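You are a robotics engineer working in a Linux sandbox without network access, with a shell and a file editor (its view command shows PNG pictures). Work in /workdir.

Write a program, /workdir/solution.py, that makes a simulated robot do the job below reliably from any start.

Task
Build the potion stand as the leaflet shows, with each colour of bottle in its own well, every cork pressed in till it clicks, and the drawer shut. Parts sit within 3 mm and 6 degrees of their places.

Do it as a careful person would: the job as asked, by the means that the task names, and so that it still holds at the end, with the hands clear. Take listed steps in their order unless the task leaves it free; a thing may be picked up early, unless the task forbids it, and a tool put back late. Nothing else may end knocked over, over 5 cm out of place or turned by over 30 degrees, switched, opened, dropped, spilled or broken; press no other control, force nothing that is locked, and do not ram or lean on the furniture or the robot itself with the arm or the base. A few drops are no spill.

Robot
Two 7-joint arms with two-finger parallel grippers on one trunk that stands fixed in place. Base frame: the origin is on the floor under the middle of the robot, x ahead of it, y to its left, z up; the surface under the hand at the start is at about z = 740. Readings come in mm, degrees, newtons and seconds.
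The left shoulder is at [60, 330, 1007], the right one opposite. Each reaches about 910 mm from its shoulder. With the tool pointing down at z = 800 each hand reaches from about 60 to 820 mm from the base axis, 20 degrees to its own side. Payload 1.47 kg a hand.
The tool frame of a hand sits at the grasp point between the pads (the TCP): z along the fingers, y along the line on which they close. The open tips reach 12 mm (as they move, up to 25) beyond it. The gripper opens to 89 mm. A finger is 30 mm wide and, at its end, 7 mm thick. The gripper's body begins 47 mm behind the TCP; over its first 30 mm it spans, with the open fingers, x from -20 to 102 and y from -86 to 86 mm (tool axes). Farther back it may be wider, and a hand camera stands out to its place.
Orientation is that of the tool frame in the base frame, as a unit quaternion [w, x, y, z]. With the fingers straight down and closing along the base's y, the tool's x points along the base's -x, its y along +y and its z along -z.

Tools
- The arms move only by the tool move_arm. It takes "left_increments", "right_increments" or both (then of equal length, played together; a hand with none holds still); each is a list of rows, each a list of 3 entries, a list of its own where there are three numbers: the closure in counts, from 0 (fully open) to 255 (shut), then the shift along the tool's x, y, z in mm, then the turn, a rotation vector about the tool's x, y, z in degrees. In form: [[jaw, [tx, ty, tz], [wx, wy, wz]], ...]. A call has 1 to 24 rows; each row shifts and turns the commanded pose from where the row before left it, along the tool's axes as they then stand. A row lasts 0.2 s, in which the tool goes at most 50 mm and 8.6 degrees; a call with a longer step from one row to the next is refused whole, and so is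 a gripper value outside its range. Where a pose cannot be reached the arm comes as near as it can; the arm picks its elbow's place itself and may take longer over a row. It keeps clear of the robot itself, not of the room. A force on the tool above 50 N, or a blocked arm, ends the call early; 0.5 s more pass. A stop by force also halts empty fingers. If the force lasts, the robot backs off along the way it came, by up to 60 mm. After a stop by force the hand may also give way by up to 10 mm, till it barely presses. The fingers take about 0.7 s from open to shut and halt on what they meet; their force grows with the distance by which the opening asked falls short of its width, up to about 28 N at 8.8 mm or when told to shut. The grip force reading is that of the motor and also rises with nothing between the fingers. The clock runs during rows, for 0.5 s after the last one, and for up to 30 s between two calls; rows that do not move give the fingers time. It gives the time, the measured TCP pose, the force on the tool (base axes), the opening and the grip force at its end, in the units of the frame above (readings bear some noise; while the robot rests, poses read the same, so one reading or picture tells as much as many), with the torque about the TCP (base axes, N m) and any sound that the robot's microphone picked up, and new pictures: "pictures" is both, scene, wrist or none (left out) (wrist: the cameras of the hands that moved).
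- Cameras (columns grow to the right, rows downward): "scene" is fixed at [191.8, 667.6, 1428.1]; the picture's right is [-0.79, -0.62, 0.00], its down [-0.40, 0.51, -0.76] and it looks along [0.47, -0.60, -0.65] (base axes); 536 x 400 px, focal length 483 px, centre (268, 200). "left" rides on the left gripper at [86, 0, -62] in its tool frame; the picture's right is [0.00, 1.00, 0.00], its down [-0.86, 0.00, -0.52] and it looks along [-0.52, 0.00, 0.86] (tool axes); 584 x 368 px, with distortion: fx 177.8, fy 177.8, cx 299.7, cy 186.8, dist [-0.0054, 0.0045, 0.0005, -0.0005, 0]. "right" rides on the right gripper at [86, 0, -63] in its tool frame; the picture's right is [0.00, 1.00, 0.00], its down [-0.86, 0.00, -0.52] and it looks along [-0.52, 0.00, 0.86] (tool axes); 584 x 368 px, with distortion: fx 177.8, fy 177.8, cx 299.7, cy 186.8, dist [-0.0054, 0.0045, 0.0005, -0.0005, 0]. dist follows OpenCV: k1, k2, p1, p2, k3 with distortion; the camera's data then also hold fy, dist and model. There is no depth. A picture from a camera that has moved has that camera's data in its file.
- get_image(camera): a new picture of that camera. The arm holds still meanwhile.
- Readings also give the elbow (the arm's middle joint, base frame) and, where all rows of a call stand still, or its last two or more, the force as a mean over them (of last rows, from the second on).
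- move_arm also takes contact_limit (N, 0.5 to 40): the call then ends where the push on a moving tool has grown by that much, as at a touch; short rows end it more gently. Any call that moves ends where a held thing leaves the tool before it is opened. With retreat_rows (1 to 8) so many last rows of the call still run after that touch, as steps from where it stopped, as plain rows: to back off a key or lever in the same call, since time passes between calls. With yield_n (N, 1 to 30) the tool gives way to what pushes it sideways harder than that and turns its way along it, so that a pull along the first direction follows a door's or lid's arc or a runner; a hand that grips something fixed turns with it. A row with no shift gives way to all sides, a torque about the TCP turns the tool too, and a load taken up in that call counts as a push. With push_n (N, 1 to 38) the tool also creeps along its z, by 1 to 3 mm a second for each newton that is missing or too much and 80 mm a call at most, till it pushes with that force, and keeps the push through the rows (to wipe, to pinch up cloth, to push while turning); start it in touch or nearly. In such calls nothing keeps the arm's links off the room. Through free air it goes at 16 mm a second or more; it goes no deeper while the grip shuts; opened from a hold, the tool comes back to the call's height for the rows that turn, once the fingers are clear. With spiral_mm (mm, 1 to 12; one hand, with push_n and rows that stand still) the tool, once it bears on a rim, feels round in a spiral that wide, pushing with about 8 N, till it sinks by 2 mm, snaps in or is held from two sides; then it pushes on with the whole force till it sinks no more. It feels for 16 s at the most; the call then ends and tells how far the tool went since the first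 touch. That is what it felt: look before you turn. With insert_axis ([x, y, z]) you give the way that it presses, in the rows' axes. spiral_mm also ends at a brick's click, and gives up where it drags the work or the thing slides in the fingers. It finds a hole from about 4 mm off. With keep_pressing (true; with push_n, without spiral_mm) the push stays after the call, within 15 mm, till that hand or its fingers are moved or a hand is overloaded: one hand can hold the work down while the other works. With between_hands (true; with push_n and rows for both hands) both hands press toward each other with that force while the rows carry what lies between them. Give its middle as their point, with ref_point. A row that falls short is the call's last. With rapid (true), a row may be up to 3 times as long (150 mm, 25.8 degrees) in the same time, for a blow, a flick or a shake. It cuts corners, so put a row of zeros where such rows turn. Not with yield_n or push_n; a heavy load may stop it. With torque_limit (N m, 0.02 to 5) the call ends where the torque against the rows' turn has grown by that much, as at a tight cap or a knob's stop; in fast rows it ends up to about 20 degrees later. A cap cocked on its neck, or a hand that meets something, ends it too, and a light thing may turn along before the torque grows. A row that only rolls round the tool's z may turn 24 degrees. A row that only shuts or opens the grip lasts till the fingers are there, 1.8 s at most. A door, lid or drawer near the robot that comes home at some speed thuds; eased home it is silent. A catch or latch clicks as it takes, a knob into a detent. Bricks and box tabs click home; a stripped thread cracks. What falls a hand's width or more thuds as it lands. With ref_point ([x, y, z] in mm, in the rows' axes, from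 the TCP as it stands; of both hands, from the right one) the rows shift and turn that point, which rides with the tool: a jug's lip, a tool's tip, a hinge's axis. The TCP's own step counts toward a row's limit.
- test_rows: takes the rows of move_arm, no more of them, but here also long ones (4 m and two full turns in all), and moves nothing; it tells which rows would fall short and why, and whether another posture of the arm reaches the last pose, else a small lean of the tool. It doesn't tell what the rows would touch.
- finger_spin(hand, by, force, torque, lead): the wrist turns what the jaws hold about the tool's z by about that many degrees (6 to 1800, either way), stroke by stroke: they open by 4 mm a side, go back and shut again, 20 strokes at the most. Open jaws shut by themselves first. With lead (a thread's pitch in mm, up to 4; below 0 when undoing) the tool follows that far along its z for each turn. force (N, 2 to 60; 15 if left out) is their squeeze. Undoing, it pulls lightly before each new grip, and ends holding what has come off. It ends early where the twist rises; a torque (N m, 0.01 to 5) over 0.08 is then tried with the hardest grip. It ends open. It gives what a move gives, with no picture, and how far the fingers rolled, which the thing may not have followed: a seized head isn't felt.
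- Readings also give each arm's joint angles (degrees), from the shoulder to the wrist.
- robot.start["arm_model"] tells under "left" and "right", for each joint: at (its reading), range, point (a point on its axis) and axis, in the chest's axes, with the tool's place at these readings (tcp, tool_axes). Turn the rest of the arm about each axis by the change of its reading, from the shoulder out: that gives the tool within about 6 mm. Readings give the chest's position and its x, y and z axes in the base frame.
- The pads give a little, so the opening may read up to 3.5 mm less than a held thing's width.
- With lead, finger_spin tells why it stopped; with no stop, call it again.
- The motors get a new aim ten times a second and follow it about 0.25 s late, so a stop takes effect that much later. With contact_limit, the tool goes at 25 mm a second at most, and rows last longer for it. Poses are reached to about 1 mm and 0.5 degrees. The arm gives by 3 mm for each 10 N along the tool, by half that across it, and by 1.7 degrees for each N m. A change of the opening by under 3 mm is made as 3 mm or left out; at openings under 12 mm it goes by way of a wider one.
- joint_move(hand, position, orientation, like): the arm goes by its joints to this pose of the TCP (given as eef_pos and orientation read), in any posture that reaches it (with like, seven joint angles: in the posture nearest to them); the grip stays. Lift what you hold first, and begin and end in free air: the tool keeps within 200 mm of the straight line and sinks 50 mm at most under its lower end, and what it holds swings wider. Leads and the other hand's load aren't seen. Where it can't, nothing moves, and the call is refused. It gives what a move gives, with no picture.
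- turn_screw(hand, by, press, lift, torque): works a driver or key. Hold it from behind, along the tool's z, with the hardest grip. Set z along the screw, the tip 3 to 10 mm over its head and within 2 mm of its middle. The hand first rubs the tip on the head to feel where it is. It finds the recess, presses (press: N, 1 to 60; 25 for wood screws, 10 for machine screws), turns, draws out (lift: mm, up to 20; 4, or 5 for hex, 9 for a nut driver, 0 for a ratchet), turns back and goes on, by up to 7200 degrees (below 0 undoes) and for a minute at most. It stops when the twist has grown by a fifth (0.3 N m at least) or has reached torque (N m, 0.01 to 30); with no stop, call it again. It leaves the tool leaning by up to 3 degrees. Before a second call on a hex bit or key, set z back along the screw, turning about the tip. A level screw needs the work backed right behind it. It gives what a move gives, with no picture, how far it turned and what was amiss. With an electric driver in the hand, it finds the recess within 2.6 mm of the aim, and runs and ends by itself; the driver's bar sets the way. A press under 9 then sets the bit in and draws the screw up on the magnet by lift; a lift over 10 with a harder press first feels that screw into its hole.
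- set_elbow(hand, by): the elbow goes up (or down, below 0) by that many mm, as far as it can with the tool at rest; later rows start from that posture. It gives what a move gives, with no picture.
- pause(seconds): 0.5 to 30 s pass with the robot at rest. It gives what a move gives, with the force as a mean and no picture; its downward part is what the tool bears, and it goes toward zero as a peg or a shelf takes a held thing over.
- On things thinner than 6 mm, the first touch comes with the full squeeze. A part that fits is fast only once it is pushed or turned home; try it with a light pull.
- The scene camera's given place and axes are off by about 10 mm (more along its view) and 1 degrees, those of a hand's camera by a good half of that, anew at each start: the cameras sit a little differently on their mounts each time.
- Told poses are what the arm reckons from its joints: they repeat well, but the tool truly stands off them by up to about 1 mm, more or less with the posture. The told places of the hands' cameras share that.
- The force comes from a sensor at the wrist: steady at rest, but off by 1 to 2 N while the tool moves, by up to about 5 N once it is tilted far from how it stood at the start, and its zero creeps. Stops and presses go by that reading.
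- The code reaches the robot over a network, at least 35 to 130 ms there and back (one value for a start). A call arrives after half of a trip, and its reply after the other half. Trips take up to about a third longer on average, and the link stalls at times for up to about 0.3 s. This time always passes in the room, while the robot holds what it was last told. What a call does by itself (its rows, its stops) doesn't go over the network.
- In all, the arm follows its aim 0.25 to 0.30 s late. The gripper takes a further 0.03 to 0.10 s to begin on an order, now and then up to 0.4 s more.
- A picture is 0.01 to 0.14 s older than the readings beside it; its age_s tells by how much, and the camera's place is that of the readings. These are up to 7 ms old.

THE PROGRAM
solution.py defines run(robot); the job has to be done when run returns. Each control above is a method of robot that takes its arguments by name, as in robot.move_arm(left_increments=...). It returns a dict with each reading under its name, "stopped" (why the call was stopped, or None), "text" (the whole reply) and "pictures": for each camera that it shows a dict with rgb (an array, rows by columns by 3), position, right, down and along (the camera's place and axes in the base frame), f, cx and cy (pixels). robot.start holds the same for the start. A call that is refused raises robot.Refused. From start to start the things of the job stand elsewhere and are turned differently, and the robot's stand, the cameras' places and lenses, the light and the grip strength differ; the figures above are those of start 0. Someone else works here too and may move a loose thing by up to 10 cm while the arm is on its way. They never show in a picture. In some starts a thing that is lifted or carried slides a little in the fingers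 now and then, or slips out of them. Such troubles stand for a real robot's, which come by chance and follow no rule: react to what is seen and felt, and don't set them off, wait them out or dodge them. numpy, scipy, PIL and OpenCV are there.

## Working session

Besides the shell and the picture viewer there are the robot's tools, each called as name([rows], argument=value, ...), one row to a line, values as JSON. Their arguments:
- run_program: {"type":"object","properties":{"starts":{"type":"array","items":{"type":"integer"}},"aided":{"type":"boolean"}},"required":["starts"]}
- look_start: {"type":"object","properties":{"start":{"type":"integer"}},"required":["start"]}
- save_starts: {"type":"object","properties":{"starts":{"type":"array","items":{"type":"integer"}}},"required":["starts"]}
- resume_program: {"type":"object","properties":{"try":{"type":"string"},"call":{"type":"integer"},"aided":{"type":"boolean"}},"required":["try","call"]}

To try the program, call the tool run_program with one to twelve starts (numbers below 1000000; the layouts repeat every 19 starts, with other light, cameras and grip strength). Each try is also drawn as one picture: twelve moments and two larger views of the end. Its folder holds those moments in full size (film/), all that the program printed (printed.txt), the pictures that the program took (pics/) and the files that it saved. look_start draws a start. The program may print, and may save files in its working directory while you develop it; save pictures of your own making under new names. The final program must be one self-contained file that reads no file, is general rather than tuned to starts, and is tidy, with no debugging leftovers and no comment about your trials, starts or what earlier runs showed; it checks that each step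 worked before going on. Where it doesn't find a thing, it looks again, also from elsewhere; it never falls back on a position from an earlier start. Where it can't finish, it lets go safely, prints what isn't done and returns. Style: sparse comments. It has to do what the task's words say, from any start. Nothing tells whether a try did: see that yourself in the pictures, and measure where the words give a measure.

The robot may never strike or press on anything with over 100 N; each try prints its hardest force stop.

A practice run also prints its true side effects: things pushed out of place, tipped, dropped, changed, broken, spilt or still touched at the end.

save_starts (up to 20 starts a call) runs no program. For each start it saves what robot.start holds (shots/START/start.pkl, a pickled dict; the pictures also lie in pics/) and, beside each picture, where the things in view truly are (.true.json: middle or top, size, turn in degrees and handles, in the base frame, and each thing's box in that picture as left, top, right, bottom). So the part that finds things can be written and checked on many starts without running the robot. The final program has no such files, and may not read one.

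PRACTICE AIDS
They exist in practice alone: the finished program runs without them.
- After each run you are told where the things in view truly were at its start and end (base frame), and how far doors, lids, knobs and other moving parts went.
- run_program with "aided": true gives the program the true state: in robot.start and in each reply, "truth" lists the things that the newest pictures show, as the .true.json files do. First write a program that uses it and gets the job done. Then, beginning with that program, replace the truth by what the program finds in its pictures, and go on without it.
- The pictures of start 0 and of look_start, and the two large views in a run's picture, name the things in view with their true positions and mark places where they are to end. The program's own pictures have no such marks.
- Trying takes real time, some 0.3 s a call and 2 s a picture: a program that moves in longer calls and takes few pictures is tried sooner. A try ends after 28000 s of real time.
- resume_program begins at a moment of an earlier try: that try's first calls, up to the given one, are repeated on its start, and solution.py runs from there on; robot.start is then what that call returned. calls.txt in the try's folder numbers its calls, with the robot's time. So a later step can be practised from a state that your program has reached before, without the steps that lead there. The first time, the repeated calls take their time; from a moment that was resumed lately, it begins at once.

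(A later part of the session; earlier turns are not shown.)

```bash
cd /workdir; cat src/75_plan.py; cat src/72_hunt.py
```

```text
# ---------------------------------------------------------------- choosing grips

class Grip:
    """A way to hold a part: the fingertips' frame in the part's, the width there, and how little it is liked."""

    def __init__(self, tips, width, cost, seats):
        self.pose, self.width, self.cost, self.seats = tips @ shift(z=-tip_reach(width)), width, cost, seats

    def swept(self, hand, spare):
        """The room that a hand takes in coming and going, in the part's frame."""
        return joined(*[placed(hand.boxes(self.width + spare, self.width), self.pose @ shift(z=-d)) for d in (0, 45)])


def grips(point, heading, pitch, width, cost=0.0, seats=True, swivel=0):
    """A grip, with the camera to either side. Those that can't seat a part serve to set it down elsewhere."""
    tips = shift(*point) @ aim(heading, pitch)
    return [Grip(tips @ spin("z", swivel + a), width, cost, seats) for a in (0, 180)]


def cork_grips(pitch, cost):
    """The finger's corner stays just off the top that the cork lies on, and its end crosses the head's underside."""
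    x = min(0.0, 5.6 - 15 * np.cos(np.radians(pitch))) if pitch > 25 else 0.0
    return grips((x, 0, 1.0 + x * np.tan(np.radians(pitch))), 0, pitch, 14.6, cost)


def askew(shape, heading, pitch, aside, depth):
    """Grips on a lying cork or bottle from any side; it is held aside of the pads' middle, at some depth."""
    T = shift(z=4) @ spin("x", heading)
    across = carry(inv(T), corners(shape.boxes))[:, 1]
    tips = T @ shift(y=(across.min() + across.max()) / 2) @ aim(0, 90 - pitch) @ shift(aside, 0, depth)
    return [Grip(tips @ spin("z", a), np.ptp(across), 3 + pitch / 30, False) for a in (0, 180)]


def side_on(point, depth, heading, width, swivel, cost=0.0):
    """Grips from two opposite faces, the tips going to some depth past a point; for parts that have fallen over."""
    return [g for a in (heading, heading + 180)
            for g in grips(carry(frame(point) @ spin("z", a), (depth, 0, 0)), a, 90, width, cost, False, swivel)]


SHELF_GRIPS = ([g for z, pitch in product((-4.5, 1.5), (0, -15, 15, -30, 30))
                for g in grips((0, 0, z), 90, pitch, 38.2, abs(pitch) / 30 + 0.4 * (z > 0))]
               + [g for y, pitch in ((0, 0), (22, 0), (22, 15)) for g in grips((0, y, 3), 90, pitch, 38.2, 2)]
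               + [g for y in (-45, 45) for g in side_on((0, y, 5.3), 5, 0, 9.4, 90)]
               + [g for y, (z, pitch) in product((25, 45, 62), ((1, 0), (9.5, 180)))
                  for g in grips((0, y, z), 90, pitch, 38.2, abs(y - 45) / 40, seats=False)])
GRIPS = {
    SIDE: [g for x, z, pitch, cost in ((6, 54.5, 25, 0), (10, 52, 40, 0.5), (12, 52, 55, 1), (-20, 19, 50, 3))
           for g in grips((x, 0, z), 0, pitch, 5.7, cost)] + grips((42.5, 0, 128), 0, 0, 5.7, 1, seats=False)
    + side_on((22, 0, 54), 3.3, 90, 55.5, 0) + side_on((-30, 0, 19.15), 3.3, 90, 53.3, 90, 0.5)
    + side_on((42.5, 0, 108), 3.3, 90, 14.6, 0) + side_on((42.5, 0, 135), 3.3, 90, 14.6, 0, 1),
    LOWER_SHELF: SHELF_GRIPS,
    UPPER_SHELF: SHELF_GRIPS,
    SIGN: [g for y, pitch in product((0, -20, 20), range(-60, 61, 12))
           for g in grips((0, y, 16), 90, pitch, 3, abs(pitch) / 50 + abs(y) / 40)]
    + [g for y, pitch in ((-40, 24), (40, -24)) for g in grips((0, y, 14), 90, pitch, 3, 1.5)]
    + [g for k, (y, width) in product((-1, 1), ((8, 40.2), (22, 40), (36, 38.1), (69, 26)))
       for g in side_on((0, k * y, width / 2), 2.1, 0, width, 90)],
    DRAWER: [g for y, z, pitch in product((-25, 25), (7.5, 14), (0, -15, 15)) if z > 10 or not pitch
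             for g in grips((-21, y, z), 90, pitch, 3.8, abs(pitch) / 30 + z / 4)]
    + [g for y in (-36, 36) for g in side_on((0, y, 15.85), 0, 0, 31.7, 90)
       + grips((0, y, 16), 90, 180, 45.8, seats=False) + grips((0, y, 14), 90, 0, 45.8, 0.5, seats=False)
       + grips((21, y, 14), 90, 0, 3.8, 1, seats=False)],
    BOTTLE: [g for pitch, cost in ((0, 0.2), (20, 0), (45, 0.3), (60, 0.8))
             for g in grips((0, 0, 18 + pitch / 25), 0, pitch, 23.2, cost)]
    + grips((9, 0, 24), 0, 90, 23.2, 2) + grips((4.5, 0, 16), 0, 90, 23.2, 3, seats=False),
    CORK: [g for pitch, cost in ((0, 0), (20, 0), (35, 0.4), (45, 0), (60, 0.3)) for g in cork_grips(pitch, cost)]
    + grips((5.6, 0, 16.5), 0, 90, 14.6, 2.0)
    + [g for z in (10, 4.5) for g in grips((-8, 0, z), 0, 180, 14.6, 1.0, seats=False)]
    + grips((5.6, 0, 6), 0, 90, 14.6, seats=False)
    + [g for y in (-9, 9) for g in grips((5.6, y, 2.15), 0, 90, 20.7, 1.0, seats=False, swivel=90)],
}
GRIPS = {shape: [g for g in found if box_gap(placed(WRIST, g.pose), shape.boxes) > 3] for shape, found in GRIPS.items()}
ASKEW = {CORK: [g for heading, hold in product(range(0, 360, 20), ((0, 8, 5.6), (25, 10.9, 4.1), (45, 11.2, 3.9)))
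                for g in askew(CORK, heading, *hold)],
         BOTTLE: [g for heading, hold in product((90, 270), ((0, 0, 9), (0, 8, 9), (25, 6, 6.5), (45, 8, 6.5)))
                  for g in askew(BOTTLE, heading, *hold)]}
TOUCHES = [Grip(aim(heading, pitch) @ shift(x=-edge) @ spin("z", a), 0, pitch / 15, False)
           for heading, pitch in product(range(0, 360, 20), (0, 25, 45, 60))
           for a, edge in (((0, 15), (180, 15), (90, 7), (270, 7)) if pitch else [(0, 0)])]
PUSHES = {
    DRAWER: [g for a in (20, 35, 50) for g in
             grips(carry(shift(-36.7, 0, 16.2) @ aim(0, a), (15, 0, 0)), 0, a, 0, abs(a - 35) / 30)],
    CORK: [g for a in (0, 12, 24, 36) for g in
           grips(carry(shift(z=12.5) @ aim(0, a), (-14.5 * (a > 0), 0, 0)), 0, a, 0, a / 20)],
}


def alike(shape, pose):
    """The poses in which a part is the same as in this one, as far as a grip can use them."""
    if shape in ROUND and abs(pose[2, 2]) < 0.7:
        axis = unit(pose[:3, 2] * (1, 1, abs(pose[2, 2]) > 0.1))
        y = unit(np.cross(UP, axis))
        return [frame(pose[:3, 3], np.c_[np.cross(y, axis), y, axis])]
    step = 20 if shape in ROUND else 180 if shape in SHELVES else 360
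    return [pose @ spin("z", a) for a in range(0, 360, step)]


class Stance:
    """A hand on a part at some place: the loaded hand comes or goes along way, the open one along its fingers."""

    def __init__(self, hand, grip, at, way, obstacles, spares, rises=(0,)):
        self.hand, self.grip, self.at, self.way, self.obstacles = hand, grip, at, way, obstacles
        self.cost = np.inf
        reach = np.linalg.norm(carry(at @ grip.pose, (0, 0, -279)) - hand.chain.points[0])
        for rise, spare in product(rises, spares) if 200 < reach < 735 else ():
            self.pose, self.opening = moved(at @ grip.pose, rise * UP), grip.width + spare
            self.room = box_gap(placed(hand.boxes(self.opening, grip.width), self.pose), obstacles, 8)
            if self.room > 0.9:
                self.off, self.rise = self.pose @ shift(z=-45), rise
                self.cost = grip.cost / 2 + abs(reach - 480) / 250 + 0.5 / self.room + 4 / spare + rise / 3
                self.cost += (12 - box_gap(placed(WRIST, self.pose), obstacles, 12)) / 6
                self.cost += 1.5 * hand.failed_near(self.pose) + self.blind()
                break

    def blind(self):
        """Whether something stands between the hand's camera and its fingertips."""
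        eye = carry(self.pose, self.hand.camera[:3, 3])
        sight = carry(self.pose, (0, 0, tip_reach(self.grip.width))) - eye
        return bool(first_hit(eye, unit(sight)[None], self.obstacles)[0] < np.linalg.norm(sight))

    @cached_property
    def q(self):
        """Joint angles on the part, off it with open fingers, and along the way with the load; or None."""
        hand, margin = self.hand, min(self.room, 2) - 0.5
        for q in hand.chain.postures(self.pose)[:3]:
            ends = [World.straight(hand, q, self.pose, end, hand.boxes(opening), self.obstacles, margin)
                    for end, opening in ((self.off, self.opening), (moved(self.pose, self.way), self.grip.width))]
            if hand.chain.strain(q) < 3.5 and not any(end is None for end in ends):
                return q, *ends
        return None

    @property
    def strain(self):
        return self.hand.chain.strain(self.q).max()


def stances(hand, grip, shape, pose, *rest):
    """A grip's stances on a part, the best first; a shelf is rather not turned end for end."""
    found = [Stance(hand, grip, at, *rest) for at in alike(shape, pose)]
    if shape in SHELVES:
        found[1].cost += 3
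    return sorted([s for s in found if s.cost < np.inf], key=lambda s: s.cost)


def pick_ups(hand, grip, shape, pose, obstacles):
    return stances(hand, grip, shape, pose, 26 * UP, obstacles, (16, 9, 5), (0, 1, 2.2))


def best_stance(options, enough=2):
    """The easiest of the first few stances that the arm can really take, with its cost."""
    able = islice((s for s in sorted(options, key=lambda s: s.cost) if s.cost < np.inf and s.q is not None), enough)
    return min([(s.cost + s.strain / 2, s) for s in able], key=lambda c: c[0], default=(np.inf, None))


class Transfer:
    """The best hand and grip to take a part from one pose to another; pick is None if there is none."""

    def __init__(self, holds, shape, start, goal, way, before, after):
        options = []
        for hand, grip in holds:
            picks = pick_ups(hand, grip, shape, start, before)
            puts = stances(hand, grip, shape, goal, way, after, (9, 4)) if picks else []
            if puts:
                options.append((picks[0].cost + puts[0].cost, picks, puts))
        self.pick, self.put, self.cost = None, None, np.inf
        for least, picks, puts in sorted(options, key=lambda o: o[0]):
            if least < self.cost - 0.6:
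                cost, pick = best_stance(picks[:8])
                more, put = best_stance(puts[:8] if pick else [])
                if cost + more < self.cost:
                    self.cost, self.pick, self.put = cost + more, pick, put


def meeting(giver, hold, taker, grip, ground, obstacles):
    """The easiest stances of two hands on the same part in free air between the arms, or None."""
    turns, middle = Rotation.random(400, 0).as_matrix(), (hold.pose + grip.pose)[:3, 3] / 2
    places = [giver.chain.points[0] * (1, 0, 0) + (x, 0, ground + z) for x in (290, 380) for z in (200, 290)]
    poses = np.array([frame(p - R @ middle, R) for p in places for R in turns])
    awkward = poses[:, 2, 3] / 3
    for hand, g in (giver, hold), (taker, grip):
        wrist, shoulder = (poses @ g.pose @ shift(z=-279))[:, :3, 3], hand.chain.points[0]
        awkward = awkward + np.abs(np.linalg.norm(wrist - shoulder, axis=1) - 430)
        awkward += 2 * np.maximum(0, 120 - wrist[:, 1] * np.sign(shoulder[1]))
        awkward += 2 * np.maximum(0, ground + 260 - wrist[:, 2])

    def pairs():
        for at in poses[np.argsort(awkward)[:80]]:
            give = Stance(giver, hold, at, np.zeros(3), obstacles, [9])
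            take = Stance(taker, grip, at, np.zeros(3), obstacles, [12])
            if (give.cost + take.cost < np.inf and give.q is not None and take.q is not None
                    and World.clearance(taker, np.array(take.q), taker.boxes(take.opening), giver.solid(give.q[0])) > 4
                    and World.clearance(giver, give.q[0], placed(giver.load.shape.boxes, giver.grip), obstacles) > 20):
                yield give, take

    return min(islice(pairs(), 4), key=lambda pair: sum(s.cost + s.strain for s in pair), default=None)


class Hunt:
    """Finds a thing that may lie anyhow, or on other things: random poses climb on its colour and its edges."""

    def __init__(self, world, views, thing):
        self.world, self.views, self.thing, self.rng = world, views, thing, np.random.default_rng(len(views))
        self.others = world.solids([thing])
        self.middle = thing.shape.filling.mean(0)
        self.body, self.hull = thing.shape.filling[:24] - self.middle, corners(thing.shape.boxes) - self.middle
        pick = self.rng.permutation(len(thing.shape.samples))[:400 if thing.shape in ROUND else 130]
        self.samples = thing.shape.samples[pick] - np.outer((1, 0, 0, 0), self.middle)
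        self.creases = thing.shape.styles[pick, 0] == 0
        self.clues = [self.clue(view) for view in views]

    def clue(self, view):
        """In cells of 4 pixels: how deep the view goes, and how much more like the thing it is than expected."""
        v, u = np.mgrid[1.5:view.size[1]:4, 1.5:view.size[0]:4]
        eye, rays = view.pose[:3, 3], view.rays(np.c_[u.ravel(), v.ravel()])
        depth, mat = (first_hit(eye, rays, boxes).reshape(u.shape) for boxes in
                      (joined(view.blockers, self.others), box(*MAT_SPAN, (-1, 0), self.world.board.pose)))
        like = cv2.resize(np.float32(likeness(view.image, view.white, self.thing.tint)), u.shape[::-1],
                          interpolation=cv2.INTER_AREA)
        return view, depth, like - (mat >= depth) * np.quantile(like[mat >= depth], 0.7)

    def tinted(self, P):
        total = 0.0
        for view, depth, like in self.clues:
            C = carry(inv(view.pose), P)
            cell, shown = self.cells(view, view.pixels(C), C, depth)
            total = total + np.where(shown, like[cell[0] // 4, cell[1] // 4], 0.15)
        return total / len(self.clues)

    @staticmethod
    def cells(view, uv, C, depth):
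        u, v = np.moveaxis(np.clip(uv + 0.5, 0, view.size - 1).astype(int), -1, 0)
        inside = (u > 0) & (v > 0) & (u < view.size[0] - 1) & (v < view.size[1] - 1)
        return (v, u), inside & (C[..., 2] > 20) & (C[..., 2] < depth[v // 4, u // 4] + 3)

    def score(self, R, p, count):
        """For the middle at p; count is how many edge samples are used."""
        if len(p) > 1500:
            return np.concatenate([self.score(R[i:i + 1500], p[i:i + 1500], count) for i in range(0, len(p), 1500)])
        S, match, seen = self.samples[:count], 0.0, 0.15 * count * len(self.views)
        for view, depth, _ in self.clues if count else ():
            T = inv(view.pose)
            axes, origin = (T[:3, :3] @ R).transpose(0, 2, 1), carry(T, p)[:, None]
            C = S[:, 0] @ axes + origin
            uv = view.pixels(C)
            along = view.pixels(C + S[:, 1] @ axes) - uv
            eye = -(axes * origin).sum(2)
            first, second = (eye @ S[:, k].T > (S[:, k] * S[:, 0]).sum(1) for k in (2, 3))
            cell, shown = self.cells(view, uv, C, depth)
            shown &= (first ^ second) | (first & self.creases[:count])
            direction = (np.rint(np.arctan2(along[..., 1], along[..., 0]) * 8 / np.pi).astype(int) + 4) % 8
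            match = match + (view.nearness[direction, cell[0], cell[1]] * shown).sum(1, dtype=float)
            seen = seen + shown.sum(1)
        low = (R[:, 2] @ self.hull.T).min(1) + p[:, 2] - self.world.board.pose[2, 3]
        colour = self.tinted(self.body @ R.transpose(0, 2, 1) + p[:, None]).mean(1)
        return match / (seen + 1e-9) + 0.4 * colour + np.minimum(low + 8, 0) / 50 - np.maximum(low - 20, 0) / 800

    def guesses(self, centre, half, n):
        """Turned as it was last or as it can rest, give or take a tilt, or anyhow; placed where its colour shows."""
        rng, ground = self.rng, self.world.board.pose[2, 3]
        P = np.vstack([patch(span(centre[0], half), span(centre[1], half), 5, ground + z) for z in range(0, 110, 6)])
        weight = np.maximum(self.tinted(P), 0.05) ** 4 * np.exp((ground - P[:, 2]) / 40)
        p = P[rng.choice(len(P), n, p=weight / weight.sum())] + rng.normal(size=(n, 3)) * 4
        rests = rng.choice(RESTS[self.thing.shape] + [np.eye(4)], n)[:, :3, :3]
        R = Rotation.from_rotvec(rng.uniform(0, 2 * np.pi, (n, 1)) * UP).as_matrix() @ rests
        if self.thing.pose is not None:
            R[::5] = self.thing.pose[:3, :3]
        return Rotation.from_rotvec(rng.normal(size=(n, 3)) * rng.choice((0.08, 0.2, 0.7), (n, 1))).as_matrix() @ R, p

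    def climb(self, R, p, reach, count):
        """Each pose takes the best of some random steps, turning about some point of the thing."""
        k, size = 24, np.linalg.norm(self.hull, axis=1).max()
        steps = self.rng.normal(size=(len(p), k, 2, 3)) * reach * (self.rng.random((len(p), k, 2, 3)) < 0.5)
        steps[:, 0] = 0
        turns = Rotation.from_rotvec(steps[:, :, 0].reshape(-1, 3) * 1.5 / size).as_matrix()
        S = R[:, None] @ turns.reshape(-1, k, 3, 3)
        pivots = self.samples[self.rng.integers(0, len(self.samples), (len(p), k)), 0, :, None]
        q = p[:, None] + ((R[:, None] - S) @ pivots + R[:, None] @ steps[:, :, 1, :, None])[..., 0]
        score = self.score(S.reshape(-1, 3, 3), q.reshape(-1, 3), count).reshape(-1, k)
        best = np.arange(len(p)), score.argmax(1)
        return S[best], q[best], score[best]

    def merit(self, fit):
        """How much speaks for a fit; only the colour of the drawer's knob tells its front from its back."""
        boxes, evidence = placed(fit.shape.boxes, fit.pose), (fit.support - 0.45) * fit.seen
        if fit.shape is DRAWER:
            knob = boxes[-1:, 3]
            for view in self.views:
                if view.shows(knob, joined(self.others, boxes[:-4]))[0]:
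                    u, v = np.rint(view.project(knob[0])).astype(int)
                    evidence += 60 * (likeness(view.image[v - 1:v + 2, u - 1:u + 2], view.white, BRASS).mean() - 0.25)
        firm = self.world.obstacles([self.thing, self.world.board, *self.world.nudgeable(self.thing)])
        sunk = min(self.thing.depth, 12) * (fit.pose[2, 2] > 0.95)
        return evidence if box_gap(placed(boxes, shift(z=sunk)) if box_gap(boxes, firm) < -3.5 else boxes, firm) > -3.5 else -np.inf

    def fitted(self, pose):
        fit = Fit(self.thing.shape, pose, [3, 3, 3, 4, 4, 4], frame(carry(pose, self.middle)))
        Problem(self.views, [fit], grown(self.others, 1), steady=True).solve()
        return fit

    def run(self, centre, half):
        R, p = self.guesses(centre, half, 60000)
        for count, keep, crowd in (0, 20000, 1000), (len(self.samples) // 3, 600, 25):
            order = np.argsort(-self.score(R, p, count))
            cells = p[order] // 30 @ (1e4, 1e2, 1)
            best = order[np.sort(np.concatenate([np.nonzero(cells == c)[0][:crowd] for c in np.unique(cells)]))[:keep]]
            R, p = R[best], p[best]
        for keep, reach, share in (240, 6, 3), (100, 4.5, 2), (50, 4, 1), (24, 3, 1), (8, 1.5, 1):
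            for _ in range(1200 // len(p) + 1 if len(p) > 100 else 8):
                R, p, score = self.climb(R, p, reach, len(self.samples) // share)
            order = np.argsort(-score)
            R, p = R[order], p[order]
            close = (np.linalg.norm(p - p[:, None], axis=2) < 5) & (np.einsum("aij,bij->ab", R, R) > 2.97)
            best = np.nonzero(~np.tril(close, -1).any(1))[0][:keep]
            R, p = R[best], p[best]
        best = max([self.fitted(frame(b, a) @ frame(-self.middle)) for a, b in zip(R, p)], key=self.merit)
        centre = frame((0, 0, self.middle[2] + (self.hull[:, 2].min() + self.hull[:, 2].max()) / 2))
        flips = [best.pose @ centre @ spin(axis, 180) @ inv(centre) for axis in "xyz"]
        best = max([best, *map(self.fitted, flips + [best.pose])], key=self.merit)
        log("hunt", best.pose[:3, 3], best.pose[:3, 2], best.support, best.seen, self.merit(best))
        return best if best.support > 0.57 and self.merit(best) > 0.4 * np.ptp(self.hull, axis=0).max() else None
```

```bash
cd /workdir; cat src/40_kit.py; cat src/50_hand.py
```

```text
# ---------------------------------------------------------------- the kit and the gripper, in mm
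# Each part's frame is upright as in the finished stand: x to the back, y to the left.

XZ = frame(R=[[1, 0, 0], [0, 0, -1], [0, 1, 0]])
YZ = frame(R=[[0, 0, 1], [1, 0, 0], [0, 1, 0]])
HOLE = (0, 1, 1)
TABLE_HEIGHT = 740.0
MAT_THICKNESS = 6.0
MAT_SPAN = (-200, 320), (-360, 360)
BASE_THICKNESS = 13.6


def span(middle, half):
    return middle - half, middle + half


def make_board():
    """The mat with the leaflet and the holders; the origin is on the mat, under the base's place."""
    leaflet = shift(122.2, 0, 5.3) @ spin("y", 30)
    s = Shape(box((0, 4), span(0, 210), (-3, 296), leaflet), box((122, 300), span(0, 210), (0, 4)))
    s.rim(rectangle((-198.6, 318.5), span(0, 358.7)), 0)
    s.rim(rectangle(span(0, 210), (0, 294))[::-1], 0, -1, T=leaflet @ YZ)
    for y in (-135, 135):
        s.prism(rectangle(span(30, 56.2), span(y, 9.2)), (0, 19.5))
        s.boxes = joined(s.boxes, box(span(30, 56.2), span(y, 9.2), (0, 19.5)))
    for x, y in ((-145, 80), (-145, 140), (-152, 245), (-145, 300), (-90, 290)):
        s.rim(rectangle(span(x, 11), span(y, 11)), 6, 1, HOLE)
        s.rim(rectangle(span(x, 5), span(y, 5))[::-1], 6, 1, HOLE)
        walls = [box((5, 11), span(0, 11), (0, 6), shift(x, y) @ spin("z", a)) for a in range(0, 360, 90)]
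        s.boxes = joined(s.boxes, *walls)
    for k in (-1, 1):
        rails = [box(span(x, 25), span(45 * k - 260, 5), (0, 13)) for x in (-145, -70)]
        s.boxes = joined(s.boxes, *rails, box(span(80, 8), span(36 * k - 255, 7), (0, 10)))
    return s


def make_base():
    s = Shape(box(span(0, 60), span(0, 85), (-BASE_THICKNESS, 0)), box((-3.5, 1), span(0, 50), (0, 8)))
    s.prism(rectangle(span(0, 60), span(0, 85)), (-13.3, 0), (0, -1, 0))
    for y, x in product((-62, 62), (span(-30, 7.35), span(32, 13.3))):
        s.rim(rectangle(x, span(y, 3.3))[::-1], 0, 1, HOLE)
    return s


def make_side():
    blocks = [((-50, 50), (0, 34)), ((-37, -23), (-7.5, 5)), ((19, 45), (-7.5, 5)), ((-35, -21), (0, 46)),
              ((-6, 50), (0, 74)), ((7, 21), (0, 86)), ((35, 50), (0, 148)), ((35, 41), (0, 160)),
              ((44, 50), (0, 160))]
    s = Shape(*[box(x, (-3, 3), z) for x, z in blocks])
    s.prism([(-49.8, 0), (-36.9, 0), (-36.9, -7.5), (-23.1, -7.5), (-23.1, 0), (19, 0), (19, -7.5), (45, -7.5),
             (45, 0), (49.8, 0), (49.8, 159.9), (44.4, 159.9), (44.4, 147.8), (40.6, 147.8), (40.6, 159.9),
             (35.2, 159.9), (35.2, 73.8), (20.8, 73.8), (20.8, 85.8), (7.2, 85.8), (7.2, 73.8), (-5.7, 73.8),
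             (-5.7, 33.7), (-21.2, 33.7), (-21.2, 45.8), (-34.8, 45.8), (-34.8, 33.7), (-49.8, 33.7)],
            (-2.85, 2.85), T=XZ)
    return s


def make_shelf(wells):
    s = Shape(box(span(0, 19), span(0, 75), (0, 10)))
    s.prism(rectangle(span(0, 19.1), span(0, 75)), (0.6, 10), (0, 0, 1))
    for y in (-62, 62):
        s.rim(rectangle(span(0, 7.2), span(y, 3.15))[::-1], 10, 1, HOLE)
    for y in wells:
        s.rim(circle(0, y, 12.42)[::-1], 10, 1, HOLE)
    return s


def make_sign():
    blocks = [((-75, 75), (10, 26)), ((-58, 58), (0, 26)), ((-75, -66), (0, 26)), ((66, 75), (0, 26)),
              ((-34, 34), (0, 34.5)), ((-14, 14), (0, 39.5))]
    s = Shape(*[box((-1.5, 1.5), y, z) for y, z in blocks])
    notches = [p for y in (-62, 62) for p in ((y - 3.4, 0), (y - 3.4, 9.9), (y + 3.4, 9.9), (y + 3.4, 0))]
    arch = [(y, np.sqrt(108 ** 2 - y * y) - 67.8) for y in np.linspace(53.6, -53.6, 13)]
    s.prism([(-74.9, 0), *notches, (74.9, 0), (74.9, 26), *arch, (-74.9, 26)], (-1.5, 1.5), T=YZ)
    return s


def make_drawer():
    x, y, z, knob = span(0, 23), span(0, 58.3), (0, 32), shift(-23, 0, 16.2) @ spin("y", -90)
    walls = [b for k in (-1, 1) for b in (box(span(21 * k, 2), y, z), box(x, span(56.3 * k, 2), z))]
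    s = Shape(box(x, y, (0, 3)), *walls, drum(5.7, (5.6, 13.7), knob))
    s.prism(rectangle(span(0, 22.9), span(0, 58.15)), (0, 31.7))
    s.rim(rectangle(span(0, 22.9), span(0, 58.15)), 4.2, 0)
    s.rim(rectangle(span(0, 19.05), span(0, 54.3))[::-1], 31.7, 1, (0, 0, 1))
    s.lathe([(0, 5.6), (6.15, 5.6), (6.15, 13.7), (0, 13.7)], T=knob, n=16)
    return s


def make_bottle():
    s = Shape(drum(11.2, (0, 28)), drum(9.3, (0, 32)), drum(7.1, (0, 45.5)))
    s.lathe([(0, 0.6), (11.6, 0.6), (11.6, 26.9), (10.85, 30.1), (7.6, 34.7), (7.6, 45.5), (4.75, 45.5),
             (4.75, 45.4)], [(11.6, 16.2), (11.6, 21.7)])
    return s


def make_cork():
    s = Shape(drum(7.0, (0, 12.6)), drum(4.4, (-8.2, 1)))
    s.lathe([(0, -8.2), (3.5, -8.2), (4.6, -6.7), (4.6, 0), (7.3, 0), (7.3, 12.5), (0, 12.5)])
    return s


BOARD, BASE, SIDE, SIGN = make_board(), make_base(), make_side(), make_sign()
DRAWER, BOTTLE, CORK = make_drawer(), make_bottle(), make_cork()
LOWER_SHELF, UPPER_SHELF = make_shelf((-36, 0, 36)), make_shelf((-20, 20))
ROUND, SHELVES = (BOTTLE, CORK), (LOWER_SHELF, UPPER_SHELF)


def tip_reach(opening):
    return np.sqrt(55 ** 2 - (opening / 2 - 9) ** 2) - 30.04


def finger_edges(opening):
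    s = Shape()
    for k in (-1, 1):
        T = shift(0, k * opening / 2, tip_reach(opening)) @ np.diag([1.0, k, 1, 1])
        dark = (1, -1, 0)
        s.edge((15.15, 2.5, -2.03), (15.15, 5, -2.03), (1, 0, 0), (0, 0, 1), dark, T, 0.6)
        if opening > 30:
            s.edge((-15.3, 0.23, -38), (-15.3, 0.23, -5), (0, -1, 0), (-1, 0, 0), dark, T)
            s.edge((-10, 0.18, -1.07), (10, 0.18, -1.07), (0, -1, 0), (0, 0, 1), dark, T)
        else:
            s.edge((7.94, 9, -11.9), (7.94, 11.5, -11.9), (1, 0, 0), (0, 0, 1), dark, T, 0.6)
        if opening < 60:
            s.edge((17.75, 6.02, -12), (17.75, 6.02, -4), (1, 0, 0), (0, 1, 0), dark, T, 2)
            s.edge((10.66, 12.5, -36), (10.66, 12.5, -18), (1, 0, 0), (0, 1, 0), dark, T, 2)
    return s


@cache
def finger_boxes(opening, narrowest=None):
    """The fingers and their links, swept from one opening to a narrower one."""
    narrowest = opening if narrowest is None else narrowest
    a, b = narrowest / 2, opening / 2
    near, far = sorted((tip_reach(opening), tip_reach(narrowest)))
    return joined(*[box(span(0, x), (k * inner, k * outer), (near - back, far - front)) for k in (-1, 1)
                    for x, inner, outer, back, front in ((15.3, a, b + 7, 45, 0), (11, a, b + 13, 45, 12),
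                                                         (19, a, b + 27, 65, 38), (19, a, min(b + 52, 86), 100, 56))])


PALM = joined(box(span(0, 29), span(0, 52), (-95, -42)), box(span(0, 38), span(0, 46), (-185, -95)))
WRIST = joined(PALM, box(span(0, 40), span(0, 40), (-290, -185)), box((-58, -30), span(0, 16), (-117, -78)),
               box((70, 111), span(0, 17), (-97, -55)), box((35, 85), span(0, 12), (-122, -85)))


# ---------------------------------------------------------------- the hands

class Trouble(Exception):
    """A step didn't work; it may be tried again."""


class Hand:
    def __init__(self, robot, side):
        self.robot, self.side, self.chain = robot, side, Chain(robot.start, side)
        self.mount = Unknown([7, 7, 7, 0.7, 0.7, 0.7])
        self.jaw, self.load, self.grip, self.width, self.seats = 0, None, None, 0.0, True
        self.white, self.failures, self.clicks = None, [], 0
        self.read(robot.start)
        self.aimed, self.picture = self.pose, robot.start["pictures"][side]
        self.camera = inv(self.pose) @ camera_pose(self.picture)
        x, y, z = self.chain.points[0]
        self.body = joined(box(span(x, 72), span(y, 72), (0, z + 70)), drum(150, (0, z + 150), shift(x, -y)),
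                           box((-300, 30), span(0, 80), (0, z + 800)))

    def read(self, reply):
        w, x, y, z = reply[self.side + "_orientation"]
        self.pose = frame(reply[self.side + "_eef_pos"], Rotation.from_quat([x, y, z, w]).as_matrix())
        self.q = np.array(reply[self.side + "_joint angles"], float)
        self.force = np.array(reply[self.side + "_wrist_force"], float)
        self.opening = reply[self.side + "_opening"]
        self.stopped = reply["stopped"]
        self.clicks += any(line.startswith("heard") and ("snap" in line or "click" in line)
                           for line in reply["text"].splitlines())
        self.text = reply["text"]  # DEV
        if self.load:
            self.load.pose = self.pose @ self.grip
            if self.opening < max(self.width - 4.5, 0.3 * self.width):
                self.slipped()

    def slipped(self):
        """The fingers have given: when they come to rest, they tell if they still hold the part."""
        thing = self.let_go()
        self.call("pause", seconds=1)
        self.aimed, thing.lost = self.pose, self.opening < 0.9
        if thing.lost:
            raise Trouble(f"the {thing.name} slipped out of the {self.side} hand")
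        self.take(thing, False)
        raise Trouble(f"the {thing.name} turned in the {self.side} hand")

    def call(self, tool, **arguments):
        try:
            self.read(getattr(self.robot, tool)(**arguments))
        except self.robot.Refused as refusal:
            raise Trouble(f"{tool} was refused: {refusal}") from None

    def take(self, thing, seats):
        self.load, self.grip, self.width, self.seats = thing, inv(self.pose) @ thing.pose, self.opening, seats

    def failed_near(self, pose):
        return sum(max(gap(pose, T)) < 25 for T in self.failures)

    def let_go(self):
        thing, self.load = self.load, None
        return thing

    def lower(self):
        """Lets the held part go where it first touches something below."""
        self.line(moved(self.aimed, -400 * UP), 4, contact_limit=3)
        self.let_go()
        self.open(self.opening + 10)
        self.line(self.aimed @ shift(z=-45), 10)

    def snapshot(self):
        self.picture = self.robot.get_image(camera=self.side)["pictures"][self.side]
        return self.picture

    def rows(self, steps, **options):
        rows = [[self.jaw, s[:3].tolist(), s[3:].tolist()] for s in steps]
        self.call("move_arm", **{self.side + "_increments": rows}, **options)

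    def line(self, goal, pace=30.0, **options):
        """Straight to a pose; False if something stopped the hand."""
        start = self.aimed
        distance, angle = gap(start, goal)
        n = int(max(distance / pace, angle / 7)) + 1
        poses = [blend(start, goal, i / n) for i in range(n + 1)]
        steps = [untwist(inv(a) @ b) for a, b in zip(poses, poses[1:])]
        for i in range(0, n, 24):
            self.aimed = poses[min(n, i + 24)]
            self.rows(steps[i:i + 24], **options)
            if self.stopped:
                way = goal[:3, 3] - start[:3, 3]
                self.aimed = blend(start, goal, (self.pose[:3, 3] - start[:3, 3]) @ way / (way @ way + 1e-9))
                break
        self.aimed = blend(self.aimed, self.pose, 1 if max(gap(self.aimed, self.pose)) > 4 else 0.2)
        return not self.stopped

    def go(self, goal, pace=30.0, **options):
        if not self.line(goal, pace, **options) or max(gap(self.pose, goal)) > 5:
            raise Trouble(f"the {self.side} hand didn't get to its place ({self.stopped or 'out of reach'})")

    def swing(self, goal, q, halvings=2):
        """By the joints; where the arm finds no way, by halves, and the shortest of them straight."""
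        x, y, z, w = Rotation.from_matrix(goal[:3, :3]).as_quat().tolist()
        try:
            self.read(self.robot.joint_move(hand=self.side, position=goal[:3, 3].tolist(), orientation=[w, x, y, z],
                                            like=q.tolist()))
        except self.robot.Refused:
            log("REFUSED", self.side, halvings, self.q, q)
            if halvings and np.abs(q - self.q).max() > 12:
                middle = (self.q + q) / 2
                self.swing(self.chain.forward(middle)[0][0], middle, halvings - 1)
                self.swing(goal, q, halvings - 1)
            else:
                self.go(goal)
            return
        self.aimed = self.pose if self.stopped else goal
        if self.stopped:
            raise Trouble(f"the {self.side} arm was stopped on its way ({self.stopped})")

    def press(self, way, most):
        """Pushes ever harder along a way, giving to the sides, till a step after a click; then draws back."""
        R, sunk, idle, clicks = self.aimed[:3, :3], np.zeros(3), self.force, self.clicks
        push, aside = 0.0, np.zeros(3)
        for _ in range(20):
            clicked = self.clicks > clicks
            step = way * np.clip((most - push) / 2, 0.6, 3.5) + np.clip(0.2 * aside, -1, 1)
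            self.rows([np.r_[step @ R, 0, 0, 0]])
            push, sunk = (idle - self.force) @ way, sunk + step
            aside = self.force - idle + push * way
            log("press", self.pose[:3, 3] - self.aimed[:3, 3], self.force, self.clicks - clicks)
            if clicked or self.stopped or push > most - 0.5:
                break
        if not self.stopped:
            self.rows([np.r_[-sunk @ R / 8, 0, 0, 0]] * 8)
        self.aimed = self.pose

    def pinches(self, boxes):
        """Whether both pads bear on these solids, give or take a little to either side."""
        pad = patch(span(0, 14), (tip_reach(self.width) - 40, tip_reach(self.width) - 1), 2)[:, (0, 2, 1)]
        return any(all(point_gaps(carry(self.pose, pad + (0, y, 0)), boxes).min() < 0
                       for y in span(aside, max(0.0, self.width / 2 - 1.8))) for aside in (0, -1.5, 1.5))

    def open(self, opening):
        jaw = int(np.clip(round((88.9 - opening) / 0.3505), 0, 255)) if opening else 255
        if jaw != self.jaw:
            self.jaw = jaw
            self.rows([np.zeros(6)])

    def boxes(self, opening=None, narrowest=None):
        return joined(finger_boxes(self.opening if opening is None else opening, narrowest), grown(WRIST, 3))

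    def loaded(self, *poses):
        """The hand with its load; at the given poses also with the load slid down in the fingers."""
        holds = [self.grip] + [inv(T) @ shift(z=-25) @ T @ self.grip for T in poses] if self.load else []
        return joined(self.boxes(), *[placed(self.load.shape.boxes, hold) for hold in holds])

    def links(self, q):
        """Centres and radii of balls that cover the arm, for rows of joint angles."""
        _, P, axes = self.chain.forward(q)
        balls = [(P[:, 0] + (P[:, 2] - P[:, 0]) * t, 75) for t in (0.4, 0.7, 1)]
        balls += [(P[:, 3] + (P[:, 4] - P[:, 3]) * t, 85 - 25 * t) for t in np.linspace(0, 1, 6)]
        balls += [(P[:, 4] + axes[:, 5] * k, 55) for k in (-45, 45)]
        return np.stack([c for c, _ in balls], 1), np.array([r for _, r in balls])

    def solid(self, q=None):
        """The whole arm as boxes in the base frame."""
        centres, radii = self.links(self.q if q is None else q)
        balls = [box(*[span(v, 0.8 * r) for v in c]) for c, r in zip(centres[0], radii)]
        return joined(placed(self.boxes(), self.pose if q is None else self.chain.forward(q)[0][0]), *balls)

    def own_blockers(self, pose):
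        return placed(joined(grown(finger_boxes(self.opening), 1.2), PALM), pose)
```

```bash
cd /workdir; cat src/60_world.py; cat off2.py; cat ed.py
```

```text
# ---------------------------------------------------------------- the work place, and moving about in it

LIFTS = ((0, 0, 0), (0, 0, 50), (0, 0, 110), (-70, 0, 60), (-40, 0, 180), (-110, 0, 250))


def patch(x, y, step, z=0.0):
    """A level grid of points."""
    lines = [np.linspace(a, b, int((b - a) / step) + 1) for a, b in (x, y)]
    return np.stack(np.meshgrid(*lines, [z], indexing="ij"), -1).reshape(-1, 3)


class Thing:
    """A part; its seat is its pose in the finished stand, where it mates with its hosts over some depth."""

    def __init__(self, name, shape, tint=None, seat=np.eye(4), hosts=(), depth=0.0):
        self.name, self.shape, self.tint = name, shape, tint
        self.seat, self.hosts, self.depth = seat, hosts, depth
        self.pose, self.lost, self.placed, self.done = None, True, False, False
        self.tries = self.moves = 0

    def boxes(self):
        return placed(self.shape.boxes, self.pose)


class World:
    def __init__(self, robot):
        self.robot = robot
        self.left, self.right = self.hands = Hand(robot, "left"), Hand(robot, "right")
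        self.board = Thing("board", BOARD)
        self.things, self.doubted = [self.board], []

    def other(self, hand):
        return self.right if hand is self.left else self.left

    def height(self, p):
        """The height of the mat or the table under a point."""
        x, y, _ = carry(inv(self.board.pose), p)
        (x0, x1), (y0, y1) = MAT_SPAN
        return self.board.pose[2, 3] - (0 if x0 < x < x1 and y0 < y < y1 else MAT_THICKNESS)

    def doubts(self, pose):
        """How often something was thought to be at this place, and then wasn't seen or felt there."""
        return sum(gap(T, pose)[0] < 8 for T in self.doubted)

    def headroom(self):
        """How high something may stand that isn't known of."""
        return max([32] + [np.ptp(corners(t.shape.boxes)[:, 2]) for t in self.things[1:] if t.lost])

    def solids(self, ignore=()):
        return joined(*[t.boxes() for t in self.things if not t.lost and t not in ignore])

    def nudgeable(self, thing):
        """The loose corks that a bigger thing may have pushed aside in falling."""
        return [t for t in self.things if t.shape is CORK and thing.shape is not CORK and not t.placed and not t.lost]

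    def obstacles(self, ignore=()):
        ground = joined(box(*MAT_SPAN, (-50, 0)), box(span(0, 1500), span(0, 1500), (-300, -MAT_THICKNESS)))
        return joined(self.solids(ignore), placed(ground, self.board.pose))

    @staticmethod
    def clearance(hand, q, boxes, obstacles, poses=None):
        """The least gap between obstacles and an arm that carries these boxes through rows of joint angles."""
        poses = hand.chain.forward(q)[0] if poses is None else poses
        (centres, radii), obstacles = hand.links(q), joined(obstacles, hand.body)
        arm = (point_gaps(centres[:, 4:].reshape(-1, 3), obstacles).min(1).reshape(len(centres), -1) - radii[4:]).min()
        return min(arm - 8, box_gap(joined(*[placed(boxes, T) for T in poses]), obstacles))

    @staticmethod
    def straight(hand, q, start, goal, boxes, obstacles, margin):
        """The joint angles at the end of a straight move, or None if it is blocked or out of reach."""
        distance, angle = gap(start, goal)
        poses = np.array([blend(start, goal, t) for t in np.linspace(0, 1, int(max(distance / 12, angle / 5)) + 2)])
        Q, ok = hand.chain.solve(poses, np.tile(q, (len(poses), 1)), margin=4)
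        smooth = ok.all() and np.abs(np.diff(Q, axis=0)).max() < 14 and hand.chain.strain(Q).max() < 6
        return Q[-1] if smooth and World.clearance(hand, Q, boxes, obstacles, poses) >= margin else None

    @staticmethod
    def swings(hand, q0, q1):
        """A move by the joints, cut into short legs: on a long one the arm picks its own way."""
        Q = np.linspace(q0, q1, int(np.abs(q1 - q0).max() / 50) + 2)[1:]
        return list(zip(hand.chain.forward(Q)[0], Q))

    def roam(self, hand, ends, boxes, obstacles):
        """Joint angles from one end to the other, through two random trees; None if these don't meet.

        The hand strays from the box between its ends only as far as it has to."""
        rng = np.random.default_rng(len(hand.failures))
        rooms = np.array([self.clearance(hand, q, boxes, obstacles) - 1 for q in ends])
        low, high = np.sort(hand.chain.forward(ends)[0][:, :3, 3], axis=0)

        def reach(a, b):
            for Q in np.linspace(a, b, 3 * int(np.abs(b - a).max() / 7 + 1) + 1)[1:].reshape(-1, 3, 7):
                wanted = min(18, (rooms + 0.5 * np.abs(Q[:, None] - ends).max(2).min(0)).min())
                poses = hand.chain.forward(Q)[0]
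                strayed = np.maximum(low - poses[:, :3, 3], poses[:, :3, 3] - high).max()
                if strayed > 60 + 2 * k or self.clearance(hand, Q, boxes, obstacles, poses) < wanted:
                    break
                a = Q[-1]
            return a

        trees = [[[q]] for q in ends]
        for k in range(400):
            noise = rng.normal(size=7) * (30, 25, 12, 20, 35, 35, 40) * min(1, 0.3 + k / 150)
            target = ends[0] + rng.random() * (ends[1] - ends[0]) + noise
            target = np.clip(target, hand.chain.low + 12, hand.chain.high - 12)
            for tree in trees[::1 if k % 2 else -1]:
                branch = min(tree, key=lambda b: np.linalg.norm(b[-1] - target))
                target = reach(branch[-1], target)
                tree.append(branch + [target])
            rest, path = trees[0][-1] + trees[1][-1][::-1], [ends[0]]
            if np.allclose(trees[0][-1][-1], trees[1][-1][-1]):
                while len(rest) > 1:
                    cuts = (i for i in range(len(rest) - 1, 1, -1) if np.allclose(reach(rest[0], rest[i]), rest[i]))
                    rest = rest[next(cuts, 1):]
                    path.append(rest[0])
                return path
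        return None

    def route(self, hand, goal, q, roaming=True):
        """Legs to a pose, or None; straight ones have no joint angles."""
        firm, boxes = hand.loaded(), hand.loaded(hand.pose, goal)
        obstacles = joined(self.obstacles([hand.load]), grown(self.other(hand).solid(), 4))
        ends = [(hand.pose, hand.q), (goal, q)]
        margins = [min(4, self.clearance(hand, at, firm, obstacles, [T]) - 0.5) for T, at in ends]
        if margins[1] < -4:
            return None
        if gap(hand.pose, goal)[0] < 150 and np.abs(q - hand.q).max() < 30:
            if self.straight(hand, hand.q, hand.pose, goal, boxes, obstacles, min(margins)) is not None:
                return [(goal, None)]

        @cache
        def raised(end, lift):
            (T, at), carried = ends[end], boxes if lift[0] else firm
            return self.straight(hand, at, T, moved(T, lift), carried, obstacles, margins[end]) if any(lift) else at

        def legs(a, path, b):
            middle = [leg for p, r in zip(path, path[1:]) for leg in self.swings(hand, p, r)][:-1]
            up, down = [(moved(hand.pose, a), None)] * any(a), [(goal, None)] * any(b)
            return up + middle + [(moved(goal, b), path[-1])] + down

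        wary = joined(obstacles, box(span(0, 900), span(0, 900), (-50, self.headroom()), self.board.pose))
        for a, b in sorted(product(LIFTS, LIFTS), key=lambda p: np.abs(p).sum()):
            p, r = raised(0, a), raised(1, b)
            if p is not None and r is not None:
                if self.clearance(hand, np.linspace(p, r, int(np.abs(r - p).max() / 3) + 2), boxes, wary) >= 18:
                    return legs(a, [p, r], b)
        a, b = (LIFTS[bool(self.clearance(hand, at, boxes, wary) < 20 and raised(end, LIFTS[1]) is not None)]
                for end, (_, at) in enumerate(ends))
        stops = np.array([raised(0, a), raised(1, b)])
        heeded = wary if self.clearance(hand, stops, boxes, wary) > 4 else obstacles
        path = roaming and self.roam(hand, stops, boxes, heeded)
        log("roam", hand.side, roaming, path and len(path))
        return legs(a, path, b) if path else None

    def travel(self, hand, goal, q, may_park=True):
        legs = self.route(hand, goal, q, not may_park)
        for movers in ([self.other(hand)], [hand, self.other(hand)]) if may_park else ():
            if legs is None:
                self.park(*movers)
                legs = self.route(hand, goal, q)
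        if legs is None:
            raise Trouble(f"no clear way for the {hand.side} hand")
        for pose, at in legs:
            hand.go(pose) if at is None else hand.swing(pose, at)
        if at is not None:
            hand.call("pause", seconds=0.5)

    def make_room(self, hand, q):
        """Parks the other arm if it is near this one at any of these rows of joint angles."""
        other = self.other(hand)
        if self.clearance(hand, np.array(q), hand.loaded(), other.solid()) < 12:
            self.park(other)

    def park(self, *hands):
        """Takes hands to their own sides, out of each other's way, if there is a way."""
        for hand in hands:
            x, y, z = hand.chain.points[0]
            place = shift(x + 170, y * 1.7, z + 80)
            options = [(place @ aim(a), q) for a in range(0, 360, 45) for q in hand.chain.postures(place @ aim(a))[:1]]
            if gap(hand.pose, place)[0] > 10:
                pose, q = min(options, key=lambda o: hand.chain.strain(o[1]) + np.abs(o[1] - hand.q).max() / 200)
                with suppress(Trouble):
                    self.travel(hand, pose, q, may_park=False)

    def lens(self, hand, pose, other_q=None):
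        blockers = joined(hand.own_blockers(pose), self.other(hand).solid(other_q))
        return Lens(hand.picture, pose @ hand.camera, hand.mount, blockers)

    def view(self, hand, picture):
        return View(picture, hand.mount, joined(hand.own_blockers(hand.pose), grown(self.other(hand).solid(), 1)))

    def look(self, hand):
        """A new view from a hand; the mat in it tells what white looks like."""
        view = self.view(hand, hand.snapshot())
        P = carry(self.board.pose, patch((-190, 110), span(0, 350), 20))
        u, v = np.rint(view.project(P[view.shows(P + UP, self.solids())])).astype(int).T
        if hand.white is None or len(u) > 150:
            hand.white = np.median(view.image[v, u] if len(u) > 20 else view.image.reshape(-1, 3), 0)
        view.white = hand.white
        return view

    def reachable(self, hand, pose, margin=20.0, obstacles=None):
        """Joint angles for an empty hand at a pose, clear of everything; else None."""
        obstacles = self.obstacles() if obstacles is None else obstacles
        if box_gap(placed(hand.boxes(), pose), obstacles) >= margin:
            for q in hand.chain.postures(pose)[:3]:
                if hand.chain.strain(q) < 4 and self.clearance(hand, q, hand.boxes(), obstacles) >= margin:
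                    return q
        return None

    @staticmethod
    def viewpoints(hand, point, obstacles, margin):
        """Poses within reach from which a hand's camera has a point in the free part of its picture."""
        poses = [frame(point) @ aim(heading, slope) @ spin("z", roll) @ shift(z=-distance) @ spin("y", aside)
                 @ frame(-hand.camera[:3, 3]) for heading, slope, roll, distance, aside in
                 product(range(0, 360, 24), (35, 55, 72), (0, 90, 180, 270), (140, 185, 250), (0, 22))]
        return [T for T in poses if 280 < np.linalg.norm(carry(T, (0, 0, -279)) - hand.chain.points[0]) < 690
                and T[2, 2] < -0.2 and box_gap(placed(hand.boxes(), T), obstacles, margin) >= margin]

    def survey(self, points, times=2.0):
        """Yields views from above till each of these points on the table has been seen well enough."""
        low, high = points.min(0), points.max(0)
        places = patch((low[0] - 40, high[0]), (low[1], high[1]), 75, self.board.pose[2, 3])
        options, lowest = [], max(150, self.headroom() + 48)
        for hand, p, height, swung in product(self.hands, places, (lowest, lowest + 65), (-60, 0, 60)):
            x, y, _ = p - hand.chain.points[0]
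            pose = frame(p + height * UP) @ aim(np.degrees(np.arctan2(y, x)) + swung, -8)
            across = -p[1] * np.sign(hand.chain.points[0, 1])
            if 280 < np.hypot(x, y) < 720 and across < 110 and box_gap(placed(hand.boxes(), pose), self.solids()) > 20:
                lens = Lens(hand.picture, pose @ hand.camera, hand.mount, hand.own_blockers(pose))
                eye = lens.pose[:3, 3]
                near = np.clip((400 - np.linalg.norm(points - eye, axis=1)) / 160, 0, 1)
                near[near > 0] *= lens.shows(points[near > 0] + 8 * UP, self.solids(), 12)
                options.append((hand, pose, eye, near))
        need, hand = np.full(len(points), times), None

        def gain(option):
            return np.minimum(option[3], need).mean() * (1 if option[0] is hand else 0.6)

        while options and need.mean() > 0.03 * times:
            options.sort(key=gain)
            if gain(options[-1]) < 0.012:
                break
            mover, pose, eye, near = options.pop()
            q = self.reachable(mover, pose)
            if q is not None:
                if hand not in (None, mover):
                    self.park(hand)
                hand = mover
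                with suppress(Trouble):
                    self.travel(hand, pose, q)
                    need = np.maximum(need - near, 0)
                    options = [o for o in options if np.linalg.norm(o[2] - eye) > 70]
                    yield self.look(hand)
"""Rebuilds the stock-taking of a final run from its pictures: exec after d.py."""
def picture(run,nm):
    j=glob.glob(f'/workdir/runs/{run}/pics/{nm}*.json')[0]; c=json.load(open(j)); c['rgb']=cv2.imread(j.replace('.json','.png'))[:,:,::-1].copy()
    return c, j.split('_')[-1][:-5]
def pview(b,run,nm,opening=89):
    c,side=picture(run,nm); h=getattr(b,side); h.pose=camera_pose(c)@inv(h.camera); h.opening=opening
    v=View(c,h.mount,h.own_blockers(h.pose)); v.nm=nm
    if not b.board.lost:
        P=carry(b.board.pose,patch((-190,110),span(0,350),20))
        u,w=np.rint(v.project(P[v.shows(P+UP,b.solids())])).astype(int).T
        if h.white is None or len(u)>150: h.white=np.median(v.image[w,u] if len(u)>20 else v.image.reshape(-1,3),0)
        v.white=h.white
    return v
def rebuild(run,last):
    s=pickle.load(open('/workdir/shots/0/start.pkl','rb'))
    st=run.split('start')[1]
    if os.path.exists(f'/workdir/shots/{st}/start.pkl'): s=pickle.load(open(f'/workdir/shots/{st}/start.pkl','rb'))
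    class R: start=s; Refused=_Refused
    b=Builder(R); names=sorted((os.path.basename(j)[:-5] for j in glob.glob(f'/workdir/runs/{run}/pics/*.json')),key=lambda n:int(n.split('_')[0]))
    names=[n for n in names if not n.startswith('000')]; views=[]
    for h,ns in zip(b.hands,(names[:3],names[3:6])):
        fs=[]
        for n,o in zip(ns,(18,50,88.9)):
            c,_=picture(run,n); h.pose=camera_pose(c)@inv(h.camera); h.opening=o; fs.append(finger_fit(h,c))
        print('align',align_camera(h,fs)); b.fingers+=fs; views.append(b.view(h,c))
    bd=find_board(views); b.board.pose,b.board.lost=bd.pose,False
    keep=[]
    def survey(*a):
        for n in names[6:]:
            if int(n.split('_')[0])>last: break
            keep.append(pview(b,run,n)); yield keep[-1]
    b.survey=survey; b.take_stock()
    return b,keep
def cached(run):
    st=run.split('start')[1]
    class R: start=pickle.load(open(f'/workdir/shots/{st}/start.pkl','rb')); Refused=_Refused
    b=Builder(R); P,Hs,Vs=pickle.load(open(f'/tmp/ds/{run}.pkl','rb')); V=[]
    for t,p in zip(b.things,P): t.pose,t.lost=p
    for h,p in zip(b.hands,Hs): h.mount.x,h.white=p
    for nm,w,wh in Vs:
        v=pview(b,run,nm); v.wobble.x,v.white=w,wh; V.append(v)
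    return b,V
def truths(st):
    out={}
    for f in glob.glob(f'/workdir/shots/{st}/pics/*.true.json'):
        for t in json.load(open(f))['things']: out[(t['name'],*t['centre'])]=t
    return list(out.values())
def pair(b,run,names,openings):
    """Sets both hands as in a pair of pictures and makes b.look return these."""
    P={}
    for nm,o in zip(names,openings):
        c,side=picture(run,nm); h=getattr(b,side); h.pose=h.aimed=camera_pose(c)@inv(h.camera); h.opening=o; P[h]=c
        Q=h.chain.postures(h.pose); h.q=Q[0] if len(Q) else h.q
        if h.load: h.load.pose=h.pose@h.grip
    out=[]
    def look(h):
        v=b.view(h,P[h]); v.white=h.white; out.append(v); return v
    b.look=look
    return out
def sub(f,a,b,n=1):
    s=open(f).read(); assert s.count(a)>=1,(f,a); assert n==0 or s.count(a)==n,(f,a,s.count(a)); open(f,'w').write(s.replace(a,b))
K,S,V,KIT,H,W,F,HU,P,B=['/workdir/src/'+x for x in ('10_kin.py','20_shape.py','30_view.py','40_kit.py','50_hand.py','60_world.py','70_find.py','72_hunt.py','75_plan.py','80_build.py')]
```

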